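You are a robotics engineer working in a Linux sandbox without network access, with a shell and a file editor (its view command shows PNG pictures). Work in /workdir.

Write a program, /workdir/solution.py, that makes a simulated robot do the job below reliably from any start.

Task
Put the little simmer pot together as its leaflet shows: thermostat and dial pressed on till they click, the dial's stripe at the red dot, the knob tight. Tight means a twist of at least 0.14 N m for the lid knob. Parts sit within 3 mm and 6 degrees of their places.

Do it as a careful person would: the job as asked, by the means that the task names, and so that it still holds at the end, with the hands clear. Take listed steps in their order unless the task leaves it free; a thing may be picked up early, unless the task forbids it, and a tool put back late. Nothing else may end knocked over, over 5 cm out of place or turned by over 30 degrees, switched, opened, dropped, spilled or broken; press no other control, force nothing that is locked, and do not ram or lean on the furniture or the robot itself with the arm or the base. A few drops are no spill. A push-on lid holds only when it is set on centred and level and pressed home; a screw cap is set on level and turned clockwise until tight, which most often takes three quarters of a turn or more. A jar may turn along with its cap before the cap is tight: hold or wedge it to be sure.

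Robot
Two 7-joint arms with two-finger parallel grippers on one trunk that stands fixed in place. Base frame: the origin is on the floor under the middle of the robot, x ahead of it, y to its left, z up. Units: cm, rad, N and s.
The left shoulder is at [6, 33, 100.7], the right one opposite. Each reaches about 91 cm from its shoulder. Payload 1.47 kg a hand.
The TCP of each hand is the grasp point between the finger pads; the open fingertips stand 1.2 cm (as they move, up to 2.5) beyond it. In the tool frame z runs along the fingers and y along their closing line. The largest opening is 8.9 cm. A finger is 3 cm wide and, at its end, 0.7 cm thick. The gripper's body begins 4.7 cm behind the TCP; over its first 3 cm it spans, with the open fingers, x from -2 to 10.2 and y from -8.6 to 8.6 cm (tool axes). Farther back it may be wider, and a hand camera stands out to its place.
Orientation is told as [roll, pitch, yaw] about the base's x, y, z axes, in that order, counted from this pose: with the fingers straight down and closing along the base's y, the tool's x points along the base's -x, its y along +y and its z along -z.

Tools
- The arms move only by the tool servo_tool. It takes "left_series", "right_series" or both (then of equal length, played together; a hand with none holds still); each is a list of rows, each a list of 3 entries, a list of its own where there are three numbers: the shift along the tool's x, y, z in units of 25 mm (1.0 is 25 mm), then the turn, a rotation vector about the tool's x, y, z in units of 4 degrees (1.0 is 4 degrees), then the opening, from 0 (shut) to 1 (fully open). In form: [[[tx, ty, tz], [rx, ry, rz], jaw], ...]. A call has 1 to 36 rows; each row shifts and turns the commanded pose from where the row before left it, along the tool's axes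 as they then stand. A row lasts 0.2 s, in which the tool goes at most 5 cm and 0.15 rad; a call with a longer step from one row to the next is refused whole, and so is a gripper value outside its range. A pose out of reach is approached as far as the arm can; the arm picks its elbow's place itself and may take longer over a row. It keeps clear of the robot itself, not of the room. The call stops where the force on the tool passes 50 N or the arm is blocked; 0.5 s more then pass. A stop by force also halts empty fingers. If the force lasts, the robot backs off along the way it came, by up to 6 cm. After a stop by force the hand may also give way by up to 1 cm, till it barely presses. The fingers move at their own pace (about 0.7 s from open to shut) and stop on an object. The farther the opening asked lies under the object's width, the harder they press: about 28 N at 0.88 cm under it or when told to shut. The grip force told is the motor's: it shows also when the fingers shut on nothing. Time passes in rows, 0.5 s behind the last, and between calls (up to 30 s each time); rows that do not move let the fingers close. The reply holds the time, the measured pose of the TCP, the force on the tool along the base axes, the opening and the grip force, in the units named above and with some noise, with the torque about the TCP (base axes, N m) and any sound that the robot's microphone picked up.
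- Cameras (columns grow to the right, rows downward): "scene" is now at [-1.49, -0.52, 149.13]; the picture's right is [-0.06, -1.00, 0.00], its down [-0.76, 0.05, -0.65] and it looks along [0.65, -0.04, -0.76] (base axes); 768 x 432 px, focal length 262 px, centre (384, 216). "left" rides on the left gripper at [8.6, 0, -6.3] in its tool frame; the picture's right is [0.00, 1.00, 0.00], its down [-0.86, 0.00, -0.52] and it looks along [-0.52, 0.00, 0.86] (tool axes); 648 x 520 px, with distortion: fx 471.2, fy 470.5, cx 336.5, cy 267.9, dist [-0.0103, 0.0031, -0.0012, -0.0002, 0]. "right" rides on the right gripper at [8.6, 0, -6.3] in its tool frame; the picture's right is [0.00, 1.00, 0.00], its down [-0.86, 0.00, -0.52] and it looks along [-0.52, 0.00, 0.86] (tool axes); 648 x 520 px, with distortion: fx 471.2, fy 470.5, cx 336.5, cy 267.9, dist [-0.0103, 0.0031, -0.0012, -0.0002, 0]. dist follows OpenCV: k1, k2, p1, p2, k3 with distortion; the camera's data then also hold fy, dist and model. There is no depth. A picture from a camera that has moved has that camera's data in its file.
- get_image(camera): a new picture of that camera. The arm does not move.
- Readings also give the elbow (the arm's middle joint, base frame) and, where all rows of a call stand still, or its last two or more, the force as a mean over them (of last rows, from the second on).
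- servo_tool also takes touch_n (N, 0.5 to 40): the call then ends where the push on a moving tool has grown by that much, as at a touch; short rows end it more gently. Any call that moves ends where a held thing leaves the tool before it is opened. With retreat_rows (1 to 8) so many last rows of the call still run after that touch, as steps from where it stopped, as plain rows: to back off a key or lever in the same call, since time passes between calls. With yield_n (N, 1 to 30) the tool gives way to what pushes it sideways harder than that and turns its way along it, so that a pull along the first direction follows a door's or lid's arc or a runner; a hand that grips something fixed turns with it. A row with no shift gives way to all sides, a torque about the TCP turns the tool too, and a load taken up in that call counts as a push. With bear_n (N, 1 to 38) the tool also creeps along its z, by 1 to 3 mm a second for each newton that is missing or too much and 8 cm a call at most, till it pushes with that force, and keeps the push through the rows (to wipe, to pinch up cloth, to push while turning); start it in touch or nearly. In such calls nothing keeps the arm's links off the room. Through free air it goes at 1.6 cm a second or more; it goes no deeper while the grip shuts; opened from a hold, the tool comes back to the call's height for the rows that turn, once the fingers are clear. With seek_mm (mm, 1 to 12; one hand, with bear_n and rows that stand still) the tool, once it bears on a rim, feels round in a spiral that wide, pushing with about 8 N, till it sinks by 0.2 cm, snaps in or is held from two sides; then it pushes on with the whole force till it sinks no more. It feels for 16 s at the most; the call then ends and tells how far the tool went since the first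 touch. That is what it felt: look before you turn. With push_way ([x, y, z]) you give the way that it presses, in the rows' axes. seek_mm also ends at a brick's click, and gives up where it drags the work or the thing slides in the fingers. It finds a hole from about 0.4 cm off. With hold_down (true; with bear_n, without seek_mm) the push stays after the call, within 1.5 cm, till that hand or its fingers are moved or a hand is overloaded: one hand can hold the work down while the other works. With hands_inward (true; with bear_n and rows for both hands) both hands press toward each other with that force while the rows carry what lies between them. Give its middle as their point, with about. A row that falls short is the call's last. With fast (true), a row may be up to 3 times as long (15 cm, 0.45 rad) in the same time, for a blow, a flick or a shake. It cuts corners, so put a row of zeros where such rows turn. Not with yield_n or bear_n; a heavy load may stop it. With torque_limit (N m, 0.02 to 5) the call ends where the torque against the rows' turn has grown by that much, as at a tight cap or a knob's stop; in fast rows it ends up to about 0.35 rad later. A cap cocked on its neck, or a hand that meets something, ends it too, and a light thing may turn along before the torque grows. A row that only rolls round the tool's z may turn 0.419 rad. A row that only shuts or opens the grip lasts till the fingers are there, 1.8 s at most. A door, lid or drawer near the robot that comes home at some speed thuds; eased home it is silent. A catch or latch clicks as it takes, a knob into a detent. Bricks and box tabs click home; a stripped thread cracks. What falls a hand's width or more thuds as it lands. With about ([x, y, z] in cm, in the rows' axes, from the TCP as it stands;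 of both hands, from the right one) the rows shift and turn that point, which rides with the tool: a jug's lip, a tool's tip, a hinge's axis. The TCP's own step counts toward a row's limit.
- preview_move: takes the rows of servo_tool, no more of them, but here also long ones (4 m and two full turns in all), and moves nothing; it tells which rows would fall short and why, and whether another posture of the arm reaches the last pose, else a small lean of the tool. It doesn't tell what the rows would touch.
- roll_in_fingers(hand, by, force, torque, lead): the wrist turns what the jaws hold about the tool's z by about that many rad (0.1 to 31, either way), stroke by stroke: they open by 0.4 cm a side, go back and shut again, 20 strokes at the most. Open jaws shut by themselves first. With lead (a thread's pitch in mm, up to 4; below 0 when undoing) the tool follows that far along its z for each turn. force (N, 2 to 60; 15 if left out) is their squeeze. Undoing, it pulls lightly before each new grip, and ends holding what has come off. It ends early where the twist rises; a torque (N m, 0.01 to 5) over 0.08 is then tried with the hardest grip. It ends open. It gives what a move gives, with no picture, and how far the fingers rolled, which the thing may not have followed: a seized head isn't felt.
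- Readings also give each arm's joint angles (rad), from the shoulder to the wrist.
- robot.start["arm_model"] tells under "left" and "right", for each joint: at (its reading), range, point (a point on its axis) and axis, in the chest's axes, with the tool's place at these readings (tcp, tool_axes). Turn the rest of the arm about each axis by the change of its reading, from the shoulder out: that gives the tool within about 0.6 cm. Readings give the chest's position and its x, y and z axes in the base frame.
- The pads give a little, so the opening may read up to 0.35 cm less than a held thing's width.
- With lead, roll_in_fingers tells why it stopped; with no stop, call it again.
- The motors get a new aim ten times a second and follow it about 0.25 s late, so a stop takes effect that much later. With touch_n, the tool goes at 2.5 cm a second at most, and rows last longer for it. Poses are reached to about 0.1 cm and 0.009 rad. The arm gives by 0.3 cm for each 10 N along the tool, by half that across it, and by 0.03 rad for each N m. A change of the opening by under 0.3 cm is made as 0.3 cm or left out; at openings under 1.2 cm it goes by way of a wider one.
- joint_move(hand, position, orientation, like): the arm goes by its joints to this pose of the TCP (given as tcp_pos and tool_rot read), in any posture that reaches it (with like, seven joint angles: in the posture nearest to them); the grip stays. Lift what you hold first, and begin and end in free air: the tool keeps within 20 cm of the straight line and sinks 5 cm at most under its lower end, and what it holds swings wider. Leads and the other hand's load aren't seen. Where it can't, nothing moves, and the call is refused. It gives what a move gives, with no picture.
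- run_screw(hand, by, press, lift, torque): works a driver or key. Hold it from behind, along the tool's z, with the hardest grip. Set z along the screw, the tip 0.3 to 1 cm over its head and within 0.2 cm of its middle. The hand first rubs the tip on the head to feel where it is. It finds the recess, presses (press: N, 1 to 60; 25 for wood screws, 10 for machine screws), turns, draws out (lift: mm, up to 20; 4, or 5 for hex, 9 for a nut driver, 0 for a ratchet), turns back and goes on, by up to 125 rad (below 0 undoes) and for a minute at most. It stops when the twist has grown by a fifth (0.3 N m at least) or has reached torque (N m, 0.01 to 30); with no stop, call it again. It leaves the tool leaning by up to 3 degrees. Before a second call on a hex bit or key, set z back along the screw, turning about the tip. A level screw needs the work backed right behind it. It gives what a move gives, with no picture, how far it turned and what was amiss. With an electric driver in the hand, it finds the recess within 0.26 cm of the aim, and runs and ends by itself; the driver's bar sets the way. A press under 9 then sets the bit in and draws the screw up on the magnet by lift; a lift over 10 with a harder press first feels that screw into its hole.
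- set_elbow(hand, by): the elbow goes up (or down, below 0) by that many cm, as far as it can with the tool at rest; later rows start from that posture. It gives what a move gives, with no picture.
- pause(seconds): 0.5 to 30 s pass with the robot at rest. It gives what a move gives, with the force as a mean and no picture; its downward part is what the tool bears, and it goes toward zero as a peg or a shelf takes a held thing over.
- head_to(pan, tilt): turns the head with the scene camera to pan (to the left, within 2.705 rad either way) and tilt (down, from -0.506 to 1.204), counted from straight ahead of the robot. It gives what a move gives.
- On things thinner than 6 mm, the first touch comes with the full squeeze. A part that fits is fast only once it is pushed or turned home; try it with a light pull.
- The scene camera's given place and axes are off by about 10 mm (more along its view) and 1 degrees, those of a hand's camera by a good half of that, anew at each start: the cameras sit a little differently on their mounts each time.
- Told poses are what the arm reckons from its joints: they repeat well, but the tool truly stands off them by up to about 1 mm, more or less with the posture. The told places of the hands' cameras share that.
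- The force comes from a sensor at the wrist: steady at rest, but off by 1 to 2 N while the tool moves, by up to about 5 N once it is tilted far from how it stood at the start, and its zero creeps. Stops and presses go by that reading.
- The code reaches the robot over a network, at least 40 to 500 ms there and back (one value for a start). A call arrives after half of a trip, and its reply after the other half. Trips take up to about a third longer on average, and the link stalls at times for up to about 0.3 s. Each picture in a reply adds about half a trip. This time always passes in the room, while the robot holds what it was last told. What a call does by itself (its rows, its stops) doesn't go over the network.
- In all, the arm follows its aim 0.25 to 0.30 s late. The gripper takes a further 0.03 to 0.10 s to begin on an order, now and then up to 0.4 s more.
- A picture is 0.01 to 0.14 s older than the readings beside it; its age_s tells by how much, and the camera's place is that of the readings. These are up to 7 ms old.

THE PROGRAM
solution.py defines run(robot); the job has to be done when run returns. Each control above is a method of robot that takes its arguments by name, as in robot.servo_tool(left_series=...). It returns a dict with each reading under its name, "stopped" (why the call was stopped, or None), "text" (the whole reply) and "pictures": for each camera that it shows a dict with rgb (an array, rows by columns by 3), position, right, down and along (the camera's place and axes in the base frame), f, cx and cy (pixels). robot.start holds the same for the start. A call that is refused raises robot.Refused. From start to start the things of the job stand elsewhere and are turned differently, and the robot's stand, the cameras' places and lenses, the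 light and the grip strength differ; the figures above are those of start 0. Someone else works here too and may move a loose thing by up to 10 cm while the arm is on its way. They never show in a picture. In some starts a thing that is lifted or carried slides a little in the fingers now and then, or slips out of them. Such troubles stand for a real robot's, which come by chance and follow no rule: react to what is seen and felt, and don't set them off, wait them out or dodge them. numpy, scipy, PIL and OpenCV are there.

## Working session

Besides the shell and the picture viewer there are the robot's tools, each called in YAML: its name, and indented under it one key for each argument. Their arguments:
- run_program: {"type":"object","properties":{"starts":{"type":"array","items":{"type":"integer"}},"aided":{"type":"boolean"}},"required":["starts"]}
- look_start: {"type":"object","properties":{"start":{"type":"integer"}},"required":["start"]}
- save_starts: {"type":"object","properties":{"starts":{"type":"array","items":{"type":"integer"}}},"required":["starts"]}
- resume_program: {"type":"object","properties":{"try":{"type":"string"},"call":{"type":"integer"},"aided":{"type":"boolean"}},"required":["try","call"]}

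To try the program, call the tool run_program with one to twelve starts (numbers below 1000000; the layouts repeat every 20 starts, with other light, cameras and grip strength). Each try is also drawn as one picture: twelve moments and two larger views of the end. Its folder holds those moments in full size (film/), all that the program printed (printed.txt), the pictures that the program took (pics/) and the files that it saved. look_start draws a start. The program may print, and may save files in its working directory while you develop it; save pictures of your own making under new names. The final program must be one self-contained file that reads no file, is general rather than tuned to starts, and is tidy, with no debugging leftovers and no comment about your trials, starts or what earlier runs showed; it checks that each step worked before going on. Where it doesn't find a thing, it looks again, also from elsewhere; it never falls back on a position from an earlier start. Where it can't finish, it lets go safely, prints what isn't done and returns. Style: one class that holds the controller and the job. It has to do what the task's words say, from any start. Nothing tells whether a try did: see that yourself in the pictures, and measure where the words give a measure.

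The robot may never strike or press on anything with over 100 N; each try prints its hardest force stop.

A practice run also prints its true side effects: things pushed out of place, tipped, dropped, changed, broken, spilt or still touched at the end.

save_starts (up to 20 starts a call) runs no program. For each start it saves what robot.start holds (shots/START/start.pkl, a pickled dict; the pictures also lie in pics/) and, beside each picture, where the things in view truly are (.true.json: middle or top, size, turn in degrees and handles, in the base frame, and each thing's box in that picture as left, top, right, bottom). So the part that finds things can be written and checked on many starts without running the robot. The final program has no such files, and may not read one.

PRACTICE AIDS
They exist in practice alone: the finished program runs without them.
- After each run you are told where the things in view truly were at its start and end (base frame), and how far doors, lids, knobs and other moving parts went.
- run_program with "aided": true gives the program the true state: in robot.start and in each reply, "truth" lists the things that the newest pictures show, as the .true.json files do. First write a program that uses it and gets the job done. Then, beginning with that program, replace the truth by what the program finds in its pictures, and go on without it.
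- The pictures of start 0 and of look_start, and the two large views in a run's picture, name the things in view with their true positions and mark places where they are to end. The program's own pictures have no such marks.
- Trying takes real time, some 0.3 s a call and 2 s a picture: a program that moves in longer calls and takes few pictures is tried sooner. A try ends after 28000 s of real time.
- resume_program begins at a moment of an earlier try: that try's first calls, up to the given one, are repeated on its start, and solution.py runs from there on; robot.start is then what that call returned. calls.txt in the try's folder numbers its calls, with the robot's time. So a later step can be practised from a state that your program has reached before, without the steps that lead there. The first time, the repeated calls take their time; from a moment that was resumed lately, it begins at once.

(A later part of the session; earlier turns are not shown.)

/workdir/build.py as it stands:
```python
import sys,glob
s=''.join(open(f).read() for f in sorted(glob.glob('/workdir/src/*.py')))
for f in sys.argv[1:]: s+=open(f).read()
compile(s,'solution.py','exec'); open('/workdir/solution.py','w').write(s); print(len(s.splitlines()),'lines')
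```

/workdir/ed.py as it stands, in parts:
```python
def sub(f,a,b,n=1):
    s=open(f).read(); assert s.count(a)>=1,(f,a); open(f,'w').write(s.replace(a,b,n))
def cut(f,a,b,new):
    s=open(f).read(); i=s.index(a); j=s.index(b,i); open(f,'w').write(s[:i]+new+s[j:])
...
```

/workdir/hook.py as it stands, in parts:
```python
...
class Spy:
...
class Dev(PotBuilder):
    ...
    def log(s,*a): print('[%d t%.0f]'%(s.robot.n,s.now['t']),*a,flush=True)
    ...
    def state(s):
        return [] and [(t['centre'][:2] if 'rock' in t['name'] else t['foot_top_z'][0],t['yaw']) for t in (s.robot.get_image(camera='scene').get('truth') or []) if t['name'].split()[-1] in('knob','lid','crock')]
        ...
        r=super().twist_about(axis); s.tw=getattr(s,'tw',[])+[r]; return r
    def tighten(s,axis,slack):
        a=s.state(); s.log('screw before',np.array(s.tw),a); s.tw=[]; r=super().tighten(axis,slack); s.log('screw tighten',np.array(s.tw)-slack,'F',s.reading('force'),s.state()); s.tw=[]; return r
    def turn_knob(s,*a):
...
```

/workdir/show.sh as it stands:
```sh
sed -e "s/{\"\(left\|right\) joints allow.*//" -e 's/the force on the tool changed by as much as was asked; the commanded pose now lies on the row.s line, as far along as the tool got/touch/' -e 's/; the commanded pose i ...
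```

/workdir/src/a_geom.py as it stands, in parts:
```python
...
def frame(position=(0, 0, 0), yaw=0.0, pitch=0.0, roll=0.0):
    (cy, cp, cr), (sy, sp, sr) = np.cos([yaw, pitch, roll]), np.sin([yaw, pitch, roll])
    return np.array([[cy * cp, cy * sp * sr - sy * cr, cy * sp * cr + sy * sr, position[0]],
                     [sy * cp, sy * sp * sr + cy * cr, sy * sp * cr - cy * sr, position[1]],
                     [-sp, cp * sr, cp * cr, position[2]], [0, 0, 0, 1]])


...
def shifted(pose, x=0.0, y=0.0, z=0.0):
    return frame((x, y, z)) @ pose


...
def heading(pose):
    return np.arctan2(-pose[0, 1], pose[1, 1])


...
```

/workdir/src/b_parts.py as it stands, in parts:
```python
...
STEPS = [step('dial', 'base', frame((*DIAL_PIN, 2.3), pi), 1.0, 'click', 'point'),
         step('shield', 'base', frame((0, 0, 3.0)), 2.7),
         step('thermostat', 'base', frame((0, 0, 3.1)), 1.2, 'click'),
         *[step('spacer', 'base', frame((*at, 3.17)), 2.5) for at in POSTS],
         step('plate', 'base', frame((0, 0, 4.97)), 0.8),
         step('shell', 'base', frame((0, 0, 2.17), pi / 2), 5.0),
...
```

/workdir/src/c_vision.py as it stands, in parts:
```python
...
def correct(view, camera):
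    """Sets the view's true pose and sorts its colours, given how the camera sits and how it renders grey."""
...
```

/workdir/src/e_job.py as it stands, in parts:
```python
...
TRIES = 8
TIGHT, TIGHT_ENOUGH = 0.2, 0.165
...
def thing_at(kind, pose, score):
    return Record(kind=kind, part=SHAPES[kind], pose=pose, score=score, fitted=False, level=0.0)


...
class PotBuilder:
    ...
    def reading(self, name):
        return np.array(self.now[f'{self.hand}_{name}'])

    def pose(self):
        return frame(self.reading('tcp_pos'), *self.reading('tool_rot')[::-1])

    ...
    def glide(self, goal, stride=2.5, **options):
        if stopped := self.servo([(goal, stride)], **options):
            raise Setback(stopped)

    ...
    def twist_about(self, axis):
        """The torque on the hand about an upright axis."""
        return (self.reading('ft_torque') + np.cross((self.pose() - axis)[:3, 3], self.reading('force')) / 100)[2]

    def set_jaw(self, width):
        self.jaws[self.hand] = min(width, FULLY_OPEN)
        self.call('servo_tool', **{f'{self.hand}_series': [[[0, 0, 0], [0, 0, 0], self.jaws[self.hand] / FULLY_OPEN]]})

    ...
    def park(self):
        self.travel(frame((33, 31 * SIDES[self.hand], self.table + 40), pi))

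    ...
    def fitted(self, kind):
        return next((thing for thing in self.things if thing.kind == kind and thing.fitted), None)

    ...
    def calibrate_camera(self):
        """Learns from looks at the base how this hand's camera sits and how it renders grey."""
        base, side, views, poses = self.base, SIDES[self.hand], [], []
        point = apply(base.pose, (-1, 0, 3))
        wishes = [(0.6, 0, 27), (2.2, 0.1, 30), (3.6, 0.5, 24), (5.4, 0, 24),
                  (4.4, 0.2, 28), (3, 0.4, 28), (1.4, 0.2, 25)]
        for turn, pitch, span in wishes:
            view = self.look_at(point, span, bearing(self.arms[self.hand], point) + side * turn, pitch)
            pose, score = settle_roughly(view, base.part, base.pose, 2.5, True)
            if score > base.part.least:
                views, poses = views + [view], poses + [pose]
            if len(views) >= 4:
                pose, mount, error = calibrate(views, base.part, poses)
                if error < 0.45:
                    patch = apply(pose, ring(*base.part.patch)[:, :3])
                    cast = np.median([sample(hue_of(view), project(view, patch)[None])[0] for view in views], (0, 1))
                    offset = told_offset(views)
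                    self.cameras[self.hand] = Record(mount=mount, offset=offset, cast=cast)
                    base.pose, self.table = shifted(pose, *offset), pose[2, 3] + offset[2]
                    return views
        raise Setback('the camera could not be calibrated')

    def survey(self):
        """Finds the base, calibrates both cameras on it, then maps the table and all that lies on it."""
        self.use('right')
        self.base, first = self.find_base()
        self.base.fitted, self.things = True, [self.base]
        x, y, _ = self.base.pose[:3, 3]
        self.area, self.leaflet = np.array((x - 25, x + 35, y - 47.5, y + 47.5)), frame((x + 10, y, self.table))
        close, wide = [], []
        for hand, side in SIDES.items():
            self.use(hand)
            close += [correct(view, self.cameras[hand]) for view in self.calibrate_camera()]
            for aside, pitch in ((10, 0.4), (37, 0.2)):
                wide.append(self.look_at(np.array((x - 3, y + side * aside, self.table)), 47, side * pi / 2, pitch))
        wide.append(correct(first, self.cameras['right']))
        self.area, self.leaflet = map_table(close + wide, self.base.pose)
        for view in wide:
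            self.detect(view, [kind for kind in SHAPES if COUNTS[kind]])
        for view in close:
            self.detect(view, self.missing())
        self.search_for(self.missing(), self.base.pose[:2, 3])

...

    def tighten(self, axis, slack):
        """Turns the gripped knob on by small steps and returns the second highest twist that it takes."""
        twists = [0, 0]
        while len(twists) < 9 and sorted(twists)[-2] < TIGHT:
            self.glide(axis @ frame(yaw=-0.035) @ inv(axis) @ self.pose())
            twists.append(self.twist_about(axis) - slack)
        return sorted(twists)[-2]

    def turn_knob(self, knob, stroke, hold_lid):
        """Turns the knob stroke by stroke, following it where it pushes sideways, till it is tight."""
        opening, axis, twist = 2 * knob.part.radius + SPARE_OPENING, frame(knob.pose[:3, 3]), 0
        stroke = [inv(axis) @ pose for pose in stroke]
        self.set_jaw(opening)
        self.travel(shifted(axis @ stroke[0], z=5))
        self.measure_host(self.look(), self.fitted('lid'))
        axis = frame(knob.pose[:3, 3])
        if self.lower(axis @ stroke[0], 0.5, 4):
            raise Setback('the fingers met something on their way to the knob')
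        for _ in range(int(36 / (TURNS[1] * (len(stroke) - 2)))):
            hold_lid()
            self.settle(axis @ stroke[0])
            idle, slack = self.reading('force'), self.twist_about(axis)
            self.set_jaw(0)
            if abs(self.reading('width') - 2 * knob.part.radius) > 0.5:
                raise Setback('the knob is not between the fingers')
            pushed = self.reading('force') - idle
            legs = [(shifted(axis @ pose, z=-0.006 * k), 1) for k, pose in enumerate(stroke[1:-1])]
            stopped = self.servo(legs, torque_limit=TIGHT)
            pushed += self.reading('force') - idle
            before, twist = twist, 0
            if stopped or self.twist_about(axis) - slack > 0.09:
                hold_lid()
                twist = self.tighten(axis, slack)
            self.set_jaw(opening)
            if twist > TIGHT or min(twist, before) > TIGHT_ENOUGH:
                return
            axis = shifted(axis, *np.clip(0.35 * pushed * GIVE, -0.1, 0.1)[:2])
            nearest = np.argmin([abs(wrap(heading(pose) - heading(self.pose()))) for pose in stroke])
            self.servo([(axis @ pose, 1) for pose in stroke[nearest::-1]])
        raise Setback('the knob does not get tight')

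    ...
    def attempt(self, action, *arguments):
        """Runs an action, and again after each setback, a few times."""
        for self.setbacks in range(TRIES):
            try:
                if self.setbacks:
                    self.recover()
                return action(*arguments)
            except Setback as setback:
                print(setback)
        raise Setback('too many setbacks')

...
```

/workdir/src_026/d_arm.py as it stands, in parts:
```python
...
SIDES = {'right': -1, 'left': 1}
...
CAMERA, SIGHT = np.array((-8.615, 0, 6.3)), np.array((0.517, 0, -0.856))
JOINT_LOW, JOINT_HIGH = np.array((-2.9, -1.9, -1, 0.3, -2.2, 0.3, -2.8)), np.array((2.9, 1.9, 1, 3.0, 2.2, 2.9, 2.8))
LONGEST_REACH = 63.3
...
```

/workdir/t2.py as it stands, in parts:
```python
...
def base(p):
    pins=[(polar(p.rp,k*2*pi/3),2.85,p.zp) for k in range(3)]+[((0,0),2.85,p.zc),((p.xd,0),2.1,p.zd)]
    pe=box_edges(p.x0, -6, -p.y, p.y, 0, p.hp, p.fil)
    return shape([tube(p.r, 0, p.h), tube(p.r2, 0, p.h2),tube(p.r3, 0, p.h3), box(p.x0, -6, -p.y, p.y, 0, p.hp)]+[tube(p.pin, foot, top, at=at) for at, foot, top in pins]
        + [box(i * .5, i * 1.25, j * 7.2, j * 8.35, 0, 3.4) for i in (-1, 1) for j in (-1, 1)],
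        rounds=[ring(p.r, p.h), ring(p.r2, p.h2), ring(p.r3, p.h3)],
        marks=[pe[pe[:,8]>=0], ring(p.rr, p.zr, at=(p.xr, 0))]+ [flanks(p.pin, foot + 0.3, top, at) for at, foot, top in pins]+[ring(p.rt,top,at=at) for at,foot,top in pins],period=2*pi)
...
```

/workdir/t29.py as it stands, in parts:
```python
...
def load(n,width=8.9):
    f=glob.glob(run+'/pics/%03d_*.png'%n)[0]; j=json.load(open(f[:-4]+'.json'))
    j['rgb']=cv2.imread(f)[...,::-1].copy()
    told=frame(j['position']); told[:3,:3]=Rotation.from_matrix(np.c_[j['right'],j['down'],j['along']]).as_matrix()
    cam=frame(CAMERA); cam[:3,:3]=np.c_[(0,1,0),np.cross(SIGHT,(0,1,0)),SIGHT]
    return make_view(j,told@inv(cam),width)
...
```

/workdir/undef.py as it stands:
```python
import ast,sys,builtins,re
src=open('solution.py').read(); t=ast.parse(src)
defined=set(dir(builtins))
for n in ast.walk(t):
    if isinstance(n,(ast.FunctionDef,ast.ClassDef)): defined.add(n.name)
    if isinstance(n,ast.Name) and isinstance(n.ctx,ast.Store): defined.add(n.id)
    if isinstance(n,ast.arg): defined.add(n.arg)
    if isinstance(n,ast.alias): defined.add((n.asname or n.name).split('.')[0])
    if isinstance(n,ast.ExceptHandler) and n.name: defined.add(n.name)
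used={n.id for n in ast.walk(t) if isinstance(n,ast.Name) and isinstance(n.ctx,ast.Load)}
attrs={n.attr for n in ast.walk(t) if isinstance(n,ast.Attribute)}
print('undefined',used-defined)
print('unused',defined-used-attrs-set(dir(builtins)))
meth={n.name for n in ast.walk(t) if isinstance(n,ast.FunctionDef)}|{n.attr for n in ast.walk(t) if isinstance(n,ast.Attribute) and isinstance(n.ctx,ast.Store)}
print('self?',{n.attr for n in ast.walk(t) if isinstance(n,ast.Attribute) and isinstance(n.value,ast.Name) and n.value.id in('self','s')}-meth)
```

```bash
cd /workdir && cat > t40.py <<'E'
import glob,pickle,numpy as np,sys
exec(''.join(open(f).read() for f in sorted(glob.glob('/workdir/src/*.py'))))
np.set_printoptions(precision=2,suppress=True,linewidth=200)
R=[]
for run in sorted(glob.glob('runs/019_*')+glob.glob('runs/02[139]_*')):
    T=[]
    for f in sorted(glob.glob(run+'/im0[01]*.pkl'))[:18]:
        r=pickle.load(open(f,'rb'))
        if r['table']!=74 and (not T or T[-1]!=r['table']): T.append(r['table'])
    if len(T)==2:
        R.append(T); print(run[5:],np.array(T)-74,*[np.r_[c.mount[:3,3],c.offset] for c in r['cameras'].values()])
R=np.array(R)-74; print(R.mean(0),R.std(0),np.corrcoef(R.T)[0,1],R.mean(1).std(),abs(R.mean(1)).max())
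E
./py t40.py
```

```text
019_start100 [-0.06 -0.01] [ 0.26 -0.52 -0.97 -0.04  0.06  0.03] [-0.47  0.47  1.66  0.07 -0.11  0.03]
019_start101 [0.12 0.  ] [ 0.54 -0.19 -0.99 -0.01 -0.07  0.04] [-0.02  0.16 -1.12 -0.01  0.11  0.02]
019_start102 [0.07 0.  ] [ 0.09 -0.1   0.72 -0.01 -0.07  0.04] [ 1.35 -0.29 -0.56  0.02  0.11  0.02]
019_start103 [0.   0.19] [ 0.34  1.01  0.38  0.   -0.07  0.04] [-0.16 -0.25 -0.18  0.04  0.13  0.03]
019_start104 [0.09 0.04] [-0.33  0.09  0.87 -0.06  0.04  0.03] [-0.21  0.32  0.47  0.12 -0.09  0.03]
019_start105 [-0.02  0.26] [-0.18  0.35 -0.57 -0.03 -0.03  0.03] [0.42 0.61 0.25 0.08 0.02 0.03]
019_start106 [0.   0.04] [-1.18 -0.42 -0.06 -0.01  0.07  0.03] [-0.23 -0.15  0.45 -0.01 -0.08  0.03]
019_start107 [0.02 0.06] [-0.72  0.66  1.33 -0.07  0.04  0.03] [ 0.15 -0.16 -0.95  0.08 -0.09  0.02]
019_start108 [ 0.04 -0.01] [-0.09 -0.8   0.25  0.08 -0.03  0.02] [ 0.21  0.3   1.07 -0.14  0.07  0.03]
019_start109 [ 0.05 -0.05] [ 0.09  0.28  0.69 -0.04  0.09  0.04] [ 0.5   0.8   0.07  0.1  -0.11  0.04]
021_start110 [0.22 0.14] [ 0.51 -0.02  0.57  0.03 -0.03  0.03] [-0.25  0.22  0.1  -0.05  0.06  0.03]
021_start111 [0.13 0.02] [ 0.19 -0.06  0.62 -0.03 -0.07  0.03] [ 0.17 -0.08  0.38  0.1   0.06  0.02]
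021_start112 [0.05 0.32] [ 0.59  0.54  0.58  0.06 -0.02  0.04] [ 0.51 -0.03  0.48 -0.11  0.07  0.04]
021_start113 [0.11 0.09] [ 0.28  0.07 -0.84 -0.09 -0.01  0.03] [ 0.38 -0.01 -0.17  0.13  0.    0.03]
021_start114 [0.03 0.08] [-0.12  0.29  0.58  0.03 -0.05  0.03] [-0.25 -0.01 -0.27 -0.04  0.1   0.03]
021_start115 [-0.05  0.13] [-0.07  0.77  1.59  0.06  0.03  0.04] [ 0.04 -0.58 -0.25 -0.11 -0.    0.03]
021_start116 [0.01 0.1 ] [ 0.33 -0.26  0.22  0.03 -0.05  0.04] [-0.09  0.15 -0.24 -0.04  0.12  0.02]
021_start117 [-0.07  0.11] [ 0.09 -0.39 -0.04 -0.    0.04  0.03] [-0.    0.25  0.19  0.02 -0.1   0.02]
021_start118 [0.09 0.17] [-0.17 -0.19 -0.7   0.04 -0.03  0.03] [ 0.59 -0.33  0.3  -0.1   0.11  0.02]
021_start119 [ 0.03 -0.05] [ 0.22 -0.75  0.02 -0.06  0.    0.02] [ 0.06 -0.03 -0.48  0.14 -0.01  0.01]
023_start113 [0.11 0.11] [ 0.27  0.03 -0.84 -0.07 -0.    0.02] [ 0.42  0.05 -0.18  0.12 -0.01  0.04]
023_start116 [0.08 0.08] [ 0.3  -0.27  0.16  0.03 -0.05  0.02] [-0.15  0.14 -0.24 -0.04  0.11  0.01]
023_start120 [-0.03 -0.03] [ 0.23  0.57  0.18  0.01 -0.05  0.04] [ 0.04  0.47 -0.89  0.04  0.1   0.03]
023_start121 [0.13 0.26] [ 0.27  0.84  0.56  0.06 -0.02  0.02] [-0.05 -0.16  0.01 -0.09  0.05  0.03]
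023_start122 [0.02 0.09] [-0.34  0.11 -0.69  0.03  0.04  0.03] [ 0.26  0.13  0.42 -0.06 -0.04  0.02]
023_start123 [-0.06  0.02] [ 0.59 -0.38  0.27  0.01 -0.07  0.02] [-0.64 -0.6  -0.03 -0.03  0.11  0.04]
023_start124 [-0.04  0.17] [-0.37 -0.02  0.34  0.    0.03  0.02] [ 0.12  0.1  -2.11  0.   -0.13  0.02]
023_start125 [0.03 0.09] [-0.46 -0.4  -0.68  0.08  0.08  0.02] [-0.34  0.38 -0.89 -0.13 -0.07  0.03]
023_start126 [ 0.13 -0.03] [ 0.37 -0.22  0.02 -0.07  0.02  0.03] [ 0.24 -0.5  -0.12  0.13 -0.02  0.03]
023_start127 [0.14 0.  ] [-0.14  0.59  0.47  0.01  0.07  0.03] [ 0.08  0.33  0.48 -0.03 -0.1   0.02]
029_start2010 [0.02 0.27] [-0.63 -0.33 -0.06  0.04  0.07  0.02] [-0.22  0.3  -0.62 -0.08 -0.13  0.02]
029_start2016 [0.04 0.22] [-0.31 -0.17 -0.73 -0.04  0.05  0.03] [ 0.2   0.18 -1.22  0.03 -0.11  0.03]
029_start3000 [0.25 0.2 ] [-0.2   0.5   1.03 -0.01  0.06  0.02] [ 0.19 -0.13  0.17  0.04 -0.1   0.04]
029_start3001 [ 0.05 -0.01] [-0.27 -0.52 -0.13 -0.1  -0.03  0.05] [ 0.42  0.07 -0.32  0.14 -0.02  0.02]
029_start3003 [-0.02  0.11] [-0.02 -0.68  0.62 -0.02 -0.06  0.03] [-0.4   0.21 -1.01 -0.    0.11  0.03]
029_start3006 [-0.04  0.07] [-0.47  0.15  0.13  0.02  0.03  0.04] [ 0.35 -0.15  1.34 -0.07 -0.08  0.03]
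029_start3012 [ 0.03 -0.07] [ 0.27  0.59 -0.95 -0.04 -0.02  0.04] [ 0.22  0.03 -0.95  0.09  0.04  0.04]
029_start3013 [ 0.06 -0.13] [ 0.3  -0.23  0.6  -0.05 -0.06  0.02] [ 0.7  -0.02  0.12  0.08  0.11  0.02]
029_start3015 [0.02 0.08] [ 0.16  0.4   0.24 -0.01 -0.07  0.04] [-0.44  0.09  0.25  0.02  0.13  0.04]
029_start3017 [-0.02  0.05] [ 0.04 -0.56  0.32  0.06 -0.02  0.03] [ 0.21  0.95 -0.28 -0.11  0.1   0.03]
[0.04 0.08] [0.07 0.1 ] 0.05657140631378207 0.06397848774367294 0.22557693570085036
```

```bash
cd /workdir && cp -r src src_029 && cat > e5.py <<'E'
from ed import *
cut(J,"    def tighten(self, axis, slack):","    def turn_knob(",'''    def tighten(self, axis, opening):
        """Grips the knob, turns it on by small steps and returns the second highest twist that it takes.  The
        sensor's zero shifts as the hand turns, so twists count from what it reads with open fingers right there."""
        slack, twists = self.twist_about(axis), [0, 0]
        self.set_jaw(0)
        while len(twists) < 9 and sorted(twists)[-2] < TIGHT:
            self.glide(axis @ frame(yaw=-0.035) @ inv(axis) @ self.pose())
            twists.append(self.twist_about(axis) - slack)
        self.set_jaw(opening)
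        return sorted(twists)[-2]

''')
sub(J,"            idle, slack = self.reading('force'), self.twist_about(axis)\n","            idle = self.reading('force')\n")
cut(J,"            pushed += self.reading('force') - idle\n","            if twist > TIGHT or",'''            force, torque = self.reading('force'), self.twist_about(axis)
            self.set_jaw(opening)
            pushed += force - self.reading('force')
            before, twist = twist, 0
            if stopped or torque - self.twist_about(axis) > 0.09:
                hold_lid()
                twist = self.tighten(axis, opening)
''')
# both cameras agree on the table's height
sub(J,"""                    self.cameras[self.hand] = Record(mount=mount, offset=offset, cast=cast)
                    base.pose, self.table = shifted(pose, *offset), pose[2, 3] + offset[2]
""","""                    base.pose, self.table = shifted(pose, *offset), pose[2, 3] + offset[2]
                    self.cameras[self.hand] = Record(mount=mount, offset=offset, cast=cast, table=self.table)
""")
sub(J,'''    def survey(self):
''','''    def level_cameras(self):
        """Makes both cameras agree on the table's height, which is what each one's calibration tells least well."""
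        self.table = self.base.pose[2, 3] = np.mean([camera.table for camera in self.cameras.values()])
        for camera in self.cameras.values():
            camera.mount = shifted(camera.mount, *UP_IN_PICTURE * (self.table - camera.table))

    def survey(self):
''')
sub(J,"        wide.append(correct(first, self.cameras['right']))\n","        self.level_cameras()\n        wide.append(correct(first, self.cameras['right']))\n")
sub(A,"JOINT_LOW,","UP_IN_PICTURE = np.array((0, 0.517, -0.856))\nJOINT_LOW,")
sub(J,'''        for self.setbacks in range(TRIES):
            try:
''','''        for self.setbacks in range(TRIES):
            for thing in self.things:
                if thing.fitted:
                    thing.pose = frame((*thing.pose[:2, 3], self.table + thing.level), heading(thing.pose))
            try:
''')
sub('hook.py',"""    def tighten(s,axis,slack):
        a=s.state(); s.log('screw before',np.array(s.tw),a); s.tw=[]; r=super().tighten(axis,slack); s.log('screw tighten',np.array(s.tw)-slack,""","""    def tighten(s,axis,opening):
        a=s.state(); s.log('screw before',np.array(s.tw),a); s.tw=[]; r=super().tighten(axis,opening); s.twist_about(axis); s.log('screw tighten',np.array(s.tw)-s.tw[0],""")
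E
python3 e5.py; grep -n "thing.level\|\.level" src/e_job.py
cat > res_hook.py <<'E'

def run(robot):
    import glob
    cfg=open('/workdir/res_cfg.txt').read().split(); r=pickle.load(open(glob.glob('/workdir/runs/%s/im%03d_*'%(cfg[0],int(cfg[1])))[0],'rb'))
    spy=Spy(robot); spy.start={**pickle.load(open('/workdir/shots/13/start.pkl','rb')),**robot.start}
    d=Dev(spy); d.table,d.area,d.leaflet,d.cameras=r['table'],r['area'],r['leaflet'],r['cameras']; d.hand=list(r['pictures'])[0]; d.parked=True; d.shots=200
    d.jaws={h:spy.start[h+'_width'] for h in SIDES}
    lv={'base':0}
    for st in STEPS: lv[st.kind]=lv[st.host]+st.seat[2,3]
    for k,P,s,fi,he in r['things']:
        t=thing_at(k,P,s); t.fitted=True; t.level=lv[k]; d.things.append(t)
    d.base=d.fitted('base')
    d.attempt(d.screw,STEPS[-1]); d.attempt(d.centre,STEPS[-2]); d.park()
    print(' '*2500)
E
echo "029_start3013 70" > res_cfg.txt; python3 build.py hook.py res_hook.py; sed -n '398,401p' runs/029_start3013/calls.txt
```

```text
464:        self.level_cameras()
537:            pose = frame((*thing.pose[:2, 3], self.table + thing.level), heading(thing.pose))
721:                thing.fitted, thing.level = True, host.level + step.seat[2, 3]
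934:                    thing.pose = frame((*thing.pose[:2, 3], self.table + thing.level), heading(thing.pose))
1887 lines
398 809.7 s servo_tool
399 811.1 s servo_tool
400 811.4 s get_image
401 819.2 s joint_move
```

resume_program:
  try: "029_start3013"
  call: 399

```text
start 3013: the program ran to its end; ended at 1156 s after 155 calls; force stops 0; side effects: none; picture: runs/030_start3013/film.png
truly, at the start (base frame, cm): simmer pot base middle [66.6, 1.0, 76.8], turned -85.0 degrees; gold heat shield middle [74.9, 39.9, 74.7], turned -155.0 degrees; ceramic spacer middle [51.1, 2.5, 74.9], turned -54.0 degrees; ceramic spacer middle [44.7, -9.3, 74.9], turned -174.0 degrees; ceramic spacer middle [49.2, -2.7, 74.9], turned -69.0 degrees; grey heating plate middle [52.2, 39.9, 75.0], turned 69.0 degrees; white pot shell middle [69.0, 21.2, 79.1], turned -2.0 degrees; black side handle middle [49.3, -19.9, 75.0], turned 73.0 degrees; black side handle middle [48.2, -34.7, 75.0], turned 102.0 degrees; little crock middle [65.1, -20.0, 78.0], turned -111.0 degrees; little glass lid middle [71.0, -39.6, 76.4], turned 112.0 degrees; blue thermostat middle [49.2, 18.5, 75.3], turned -71.0 degrees; lid knob middle [49.0, -25.5, 75.3], turned -85.0 degrees; orange dial middle [54.2, -40.9, 74.9], turned 122.0 degrees
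truly, at the end (base frame, cm): simmer pot base middle [66.6, 0.9, 76.8], turned -84.0 degrees; white pot shell middle [69.4, 1.2, 81.3], turned -84.0 degrees; black side handle middle [68.5, 10.2, 84.9], turned 96.0 degrees; black side handle middle [70.3, -7.8, 84.9], turned -84.0 degrees; little crock middle [69.5, 1.1, 83.7], turned -97.0 degrees; little glass lid middle [69.4, 1.2, 89.4], turned 176.0 degrees; lid knob middle [69.4, 1.2, 92.1], turned -103.0 degrees; orange dial middle [59.8, 0.3, 77.1], turned -85.0 degrees
```

```bash
cd /workdir; sh show.sh runs/030_start3013 420 | grep -v '^ *$'
```

```text
0 screwplan left yaw -1.05 tilt 1.10 9 tilt .45 4.3s
12 screw bear [.3 .4 1.4] > [-1.2 1.4 12.1] 6
12 screw start []
15 im 201 host lid .93 [-.09 -.1 .19 . . . ] 
73 screw bear [-.2 1.2 11.1] > [-.2 1.6 12.5] 1
113 servo_tool STOP stopped in row 15 right hand: the torque grew by the amount asked; the commanded pose is now the measured on [69.03 .93 95.17 36.9 5.54 -159.5 ] F [1.8 -2. -.3] w 3.2 HEARD None
120 screw bear [-.1 1.3 1.4] > [-.1 1. 11.1] 6
120 screw before [.1 .1 .13 .11 .12 .11 .09 .09 .11 .07 .11 .09 .11 .08 .11 .12 .11 .08 .1 .08 .1 .07 .07 .07 .09 .05 .06] []
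124 screw tighten [. .24 .22 . ] F [.6 -1.4 -1.2] []
124 screw end []
135 im 202 host base .76 [.06 -.02 -. . . -.11] 
135 im 202 host shell .88 [-.05 .09 . . . -. ] 
135 im 202 host lid .87 [-.11 -.14 . . . . ] 
137 im 203 host base .86 [-.04 -.01 -. . . -.09] 
137 im 203 host shell .67 [.15 -.11 . . . -.35] 
137 im 203 host lid .89 [-.06 .27 . . . -. ] 
137 lid offset [.19 -.12]
137 plan knob left cost 4.0 at [69.6 1.02] s0.68 yaw 2.88>2.88 tilt .45>0.45 .2s
145 im 204 hold knob .61 w 3.2 [.06 .03 .05 -.08 -. .17] 
152 im 205 host base .73 [.04 .01 . . . .12] 
152 im 205 host shell .81 [-.16 .1 -. . . .01] 
152 im 205 host lid .90 [.25 -.19 . . . -. ] 
154 im 206 host base .85 [-.03 .01 -.01 . . -.08] 
154 im 206 host shell .69 [.16 -.09 . . . -.14] 
154 im 206 host lid .91 [-.05 .27 -.01 . . -. ] 
154 lid offset [-.02 -.07]
```

```bash
cd /workdir
for s in 3003 3012 3015; do echo == $s; sh show.sh runs/029_start$s 150 | grep -B6 -A6 BAD; done; echo; sh show.sh runs/029_start3015 130 | grep -c . ; sh show.sh runs/029_start3015 130 | grep 'rub\|lowered\|hold' | awk '{print}' | sed -n '1,200p' | grep -B3 -A1 'rub .\(16\|22\|3\) ' | head -60
```

```text
== 3003
345 plan crock right cost 1.3 at [49.79 -24.41] s0.74 yaw 1.68>1.88 tilt .00>0.00 .9s
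353 im 60 hold crock .57 w 2.01 [.01 .13 -.17 -.01 -.01 1.31] 
358 im 61 hold crock .56 w 2.01 [. .03 .02 3.84 -1.17 .25] 
358 im 61 host shell .68 [.08 -.05 -.15 . . . ] 
362 lowered crock touch rel base [.11 .06 5.52 .1 .08 -44.92] F [.1 .1 -3. ] w 2.01
367 im 62 host shell .95 [.05 .04 .18 . . . ] 
367 im 62 inspect crock BAD .80 [-.13 .18 -.12] [.07 -.06 . ] 
373 im 63 hold crock .53 w 2.01 [. .1 -.03 . -. .64] 
375 lowered crock touch rel base [.22 -.07 5.66 .19 -.49 -44.8 ] F [-.7 .8 .4] w 2.01
380 im 64 host shell .94 [.01 -.04 . . . . ] 
380 im 64 inspect crock OK .80 [-.07 .01 -.12] [.05 -.02 . ] 
380 plan lid right cost 1.6 at [42.41 -43.25] s0.93 yaw 2.45>2.41 tilt .00>0.00 .9s
382 plan lid right cost 1.6 at [42.47 -43.41] s0.95 yaw 2.36>2.41 tilt .00>0.00 .8s
== 3012
374 plan crock right cost 1.6 at [59.68 -19.12] s0.76 yaw -1.57>-1.50 tilt .00>0.00 .8s
382 im 64 hold crock .59 w 1.99 [-. -.07 .04 -. . .2 ] 
387 im 65 hold crock .60 w 1.97 [.01 .04 .03 -3.59 -.72 -1.03] 
387 im 65 host shell .63 [. .05 -. . . -1.39] 
391 lowered crock touch rel base [.09 -.35 5.83 -.54 -.36 178.57] F [-.4 .6 -2.8] w 1.97
396 im 66 host shell .87 [-.28 .1 . . . -.41] 
396 im 66 inspect crock BAD .77 [-.08 -.21 .06] [.14 -.14 -. ] 
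404 im 67 hold crock .56 w 1.99 [. .02 -.01 . -. -.46] 
406 lowered crock touch rel base [-.03 -.48 5.7 -.14 .66 179.04] F [-.9 .9 .3] w 1.99
411 im 68 host shell .88 [-.02 -.03 . . . -.17] 
411 im 68 inspect crock OK .75 [.07 .07 .05] [.08 -.09 -. ] 
411 plan lid right cost 2.7 at [54.92 -39.5 ] s0.90 yaw -1.36>-0.47 tilt .15>0.15 1.1s
413 plan lid right cost 2.7 at [55.07 -39.39] s0.92 yaw -1.35>-0.47 tilt .15>0.15 1.0s
== 3015
387 rub .16 dz .02 [.22 -.23 6.25] F [1. -.5 -2.9]
388 rub .22 dz -.03 [-.29 .01 6.22] F [.6 .8 -1.5]
389 rub .22 dz .04 [.33 -.3 6.22] F [.1 -.6 -2.2]
390 rub .3 dz -.22 [-.31 .09 6.09] F [-.5 .4 -1.5]
391 lowered crock touch rel base [-.35 -.09 5.69 -.09 -.16 -150.46] F [.7 .5 -1.8] w 2.07
396 im 63 host shell .75 [-.06 -.02 . . . -.17] 
396 im 63 inspect crock BAD .65 [.27 -.17 -.12] [-.16 -.16 . ] 
404 im 64 hold crock .55 w 2.07 [-. -.01 .06 -. . .54] 
406 lowered crock touch rel base [.06 -.04 5.65 .27 .28 -150.44] F [-.7 .4 -.6] w 2.07
411 im 65 host shell .75 [-. -.01 . . . -.11] 
411 im 65 inspect crock OK .65 [-. .04 -.1 ] [-.33 -.3 . ] 
411 plan lid right cost 3.9 at [71.94 -37.78] s0.82 yaw 2.43>-2.69 tilt .30>0.30 .9s
413 plan lid right cost 3.5 at [71.98 -37.96] s0.88 yaw 2.51>-2.69 tilt .30>0.30 1.1s

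169
269 rub .05 dz .02 [.01 -.02 2.82] F [-4. 2.8 .7]
270 rub .1 dz -.03 [-.01 -.01 2.81] F [-.9 .7 . ]
271 rub .1 dz .01 [.06 .01 2.82] F [-2.8 3. .1]
272 rub .16 dz .00 [-.01 -.03 2.82] F [-.9 2.4 2. ]
273 rub .16 dz .02 [-.03 -.03 2.8 ] F [-2.3 1.8 -.5]
274 rub .22 dz -.03 [.05 . 2.87] F [.8 2.3 1.9]
275 rub .22 dz .08 [-.01 -.05 2.84] F [-1.1 .7 -1.8]
276 rub .3 dz -.08 [-.17 .1 2.81] F [-.1 1.4 2. ]
277 rub .3 dz .15 [.15 -.03 2.92] F [-2.4 2.2 -.8]
280 im 48 hold shell .79 w .44 [.01 -.01 -.67 .47 -.2 .25] 
--
383 rub .05 dz -.02 [-.04 -.19 6.32] F [-.9 .1 -1.8]
384 rub .1 dz -.13 [-.08 -.09 6.26] F [-.8 .7 -.9]
385 rub .1 dz .11 [.11 -.21 6.31] F [.7 .1 -2.8]
386 rub .16 dz -.11 [-.14 -. 6.24] F [-.5 .7 -2. ]
387 rub .16 dz .02 [.22 -.23 6.25] F [1. -.5 -2.9]
388 rub .22 dz -.03 [-.29 .01 6.22] F [.6 .8 -1.5]
389 rub .22 dz .04 [.33 -.3 6.22] F [.1 -.6 -2.2]
390 rub .3 dz -.22 [-.31 .09 6.09] F [-.5 .4 -1.5]
391 lowered crock touch rel base [-.35 -.09 5.69 -.09 -.16 -150.46] F [.7 .5 -1.8] w 2.07
```

```bash
cd /workdir && awk 'length>120' src/*.py; python3 build.py hook.py; python3 undef.py; timeout 200 python3 fake.py 13 | cut -c1-200
```

```text
1873 lines
undefined set()
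unused {'screw', 'centre', 'extra', '__init__', '_', '__getattr__'}
self? set()
13 33s via | lookr5(6,0.2) | lookl1(5,0.0) | via | via | dial:r0.45 c5.2 | via | shiel:l0.00 c3.5 | therm:l0.15 c4.1 | space:l0.45 c4.9 | space:l0.15 c3.7 | via | space:r0.15 c4.0 | plate:l0.00 c2.5 |
```

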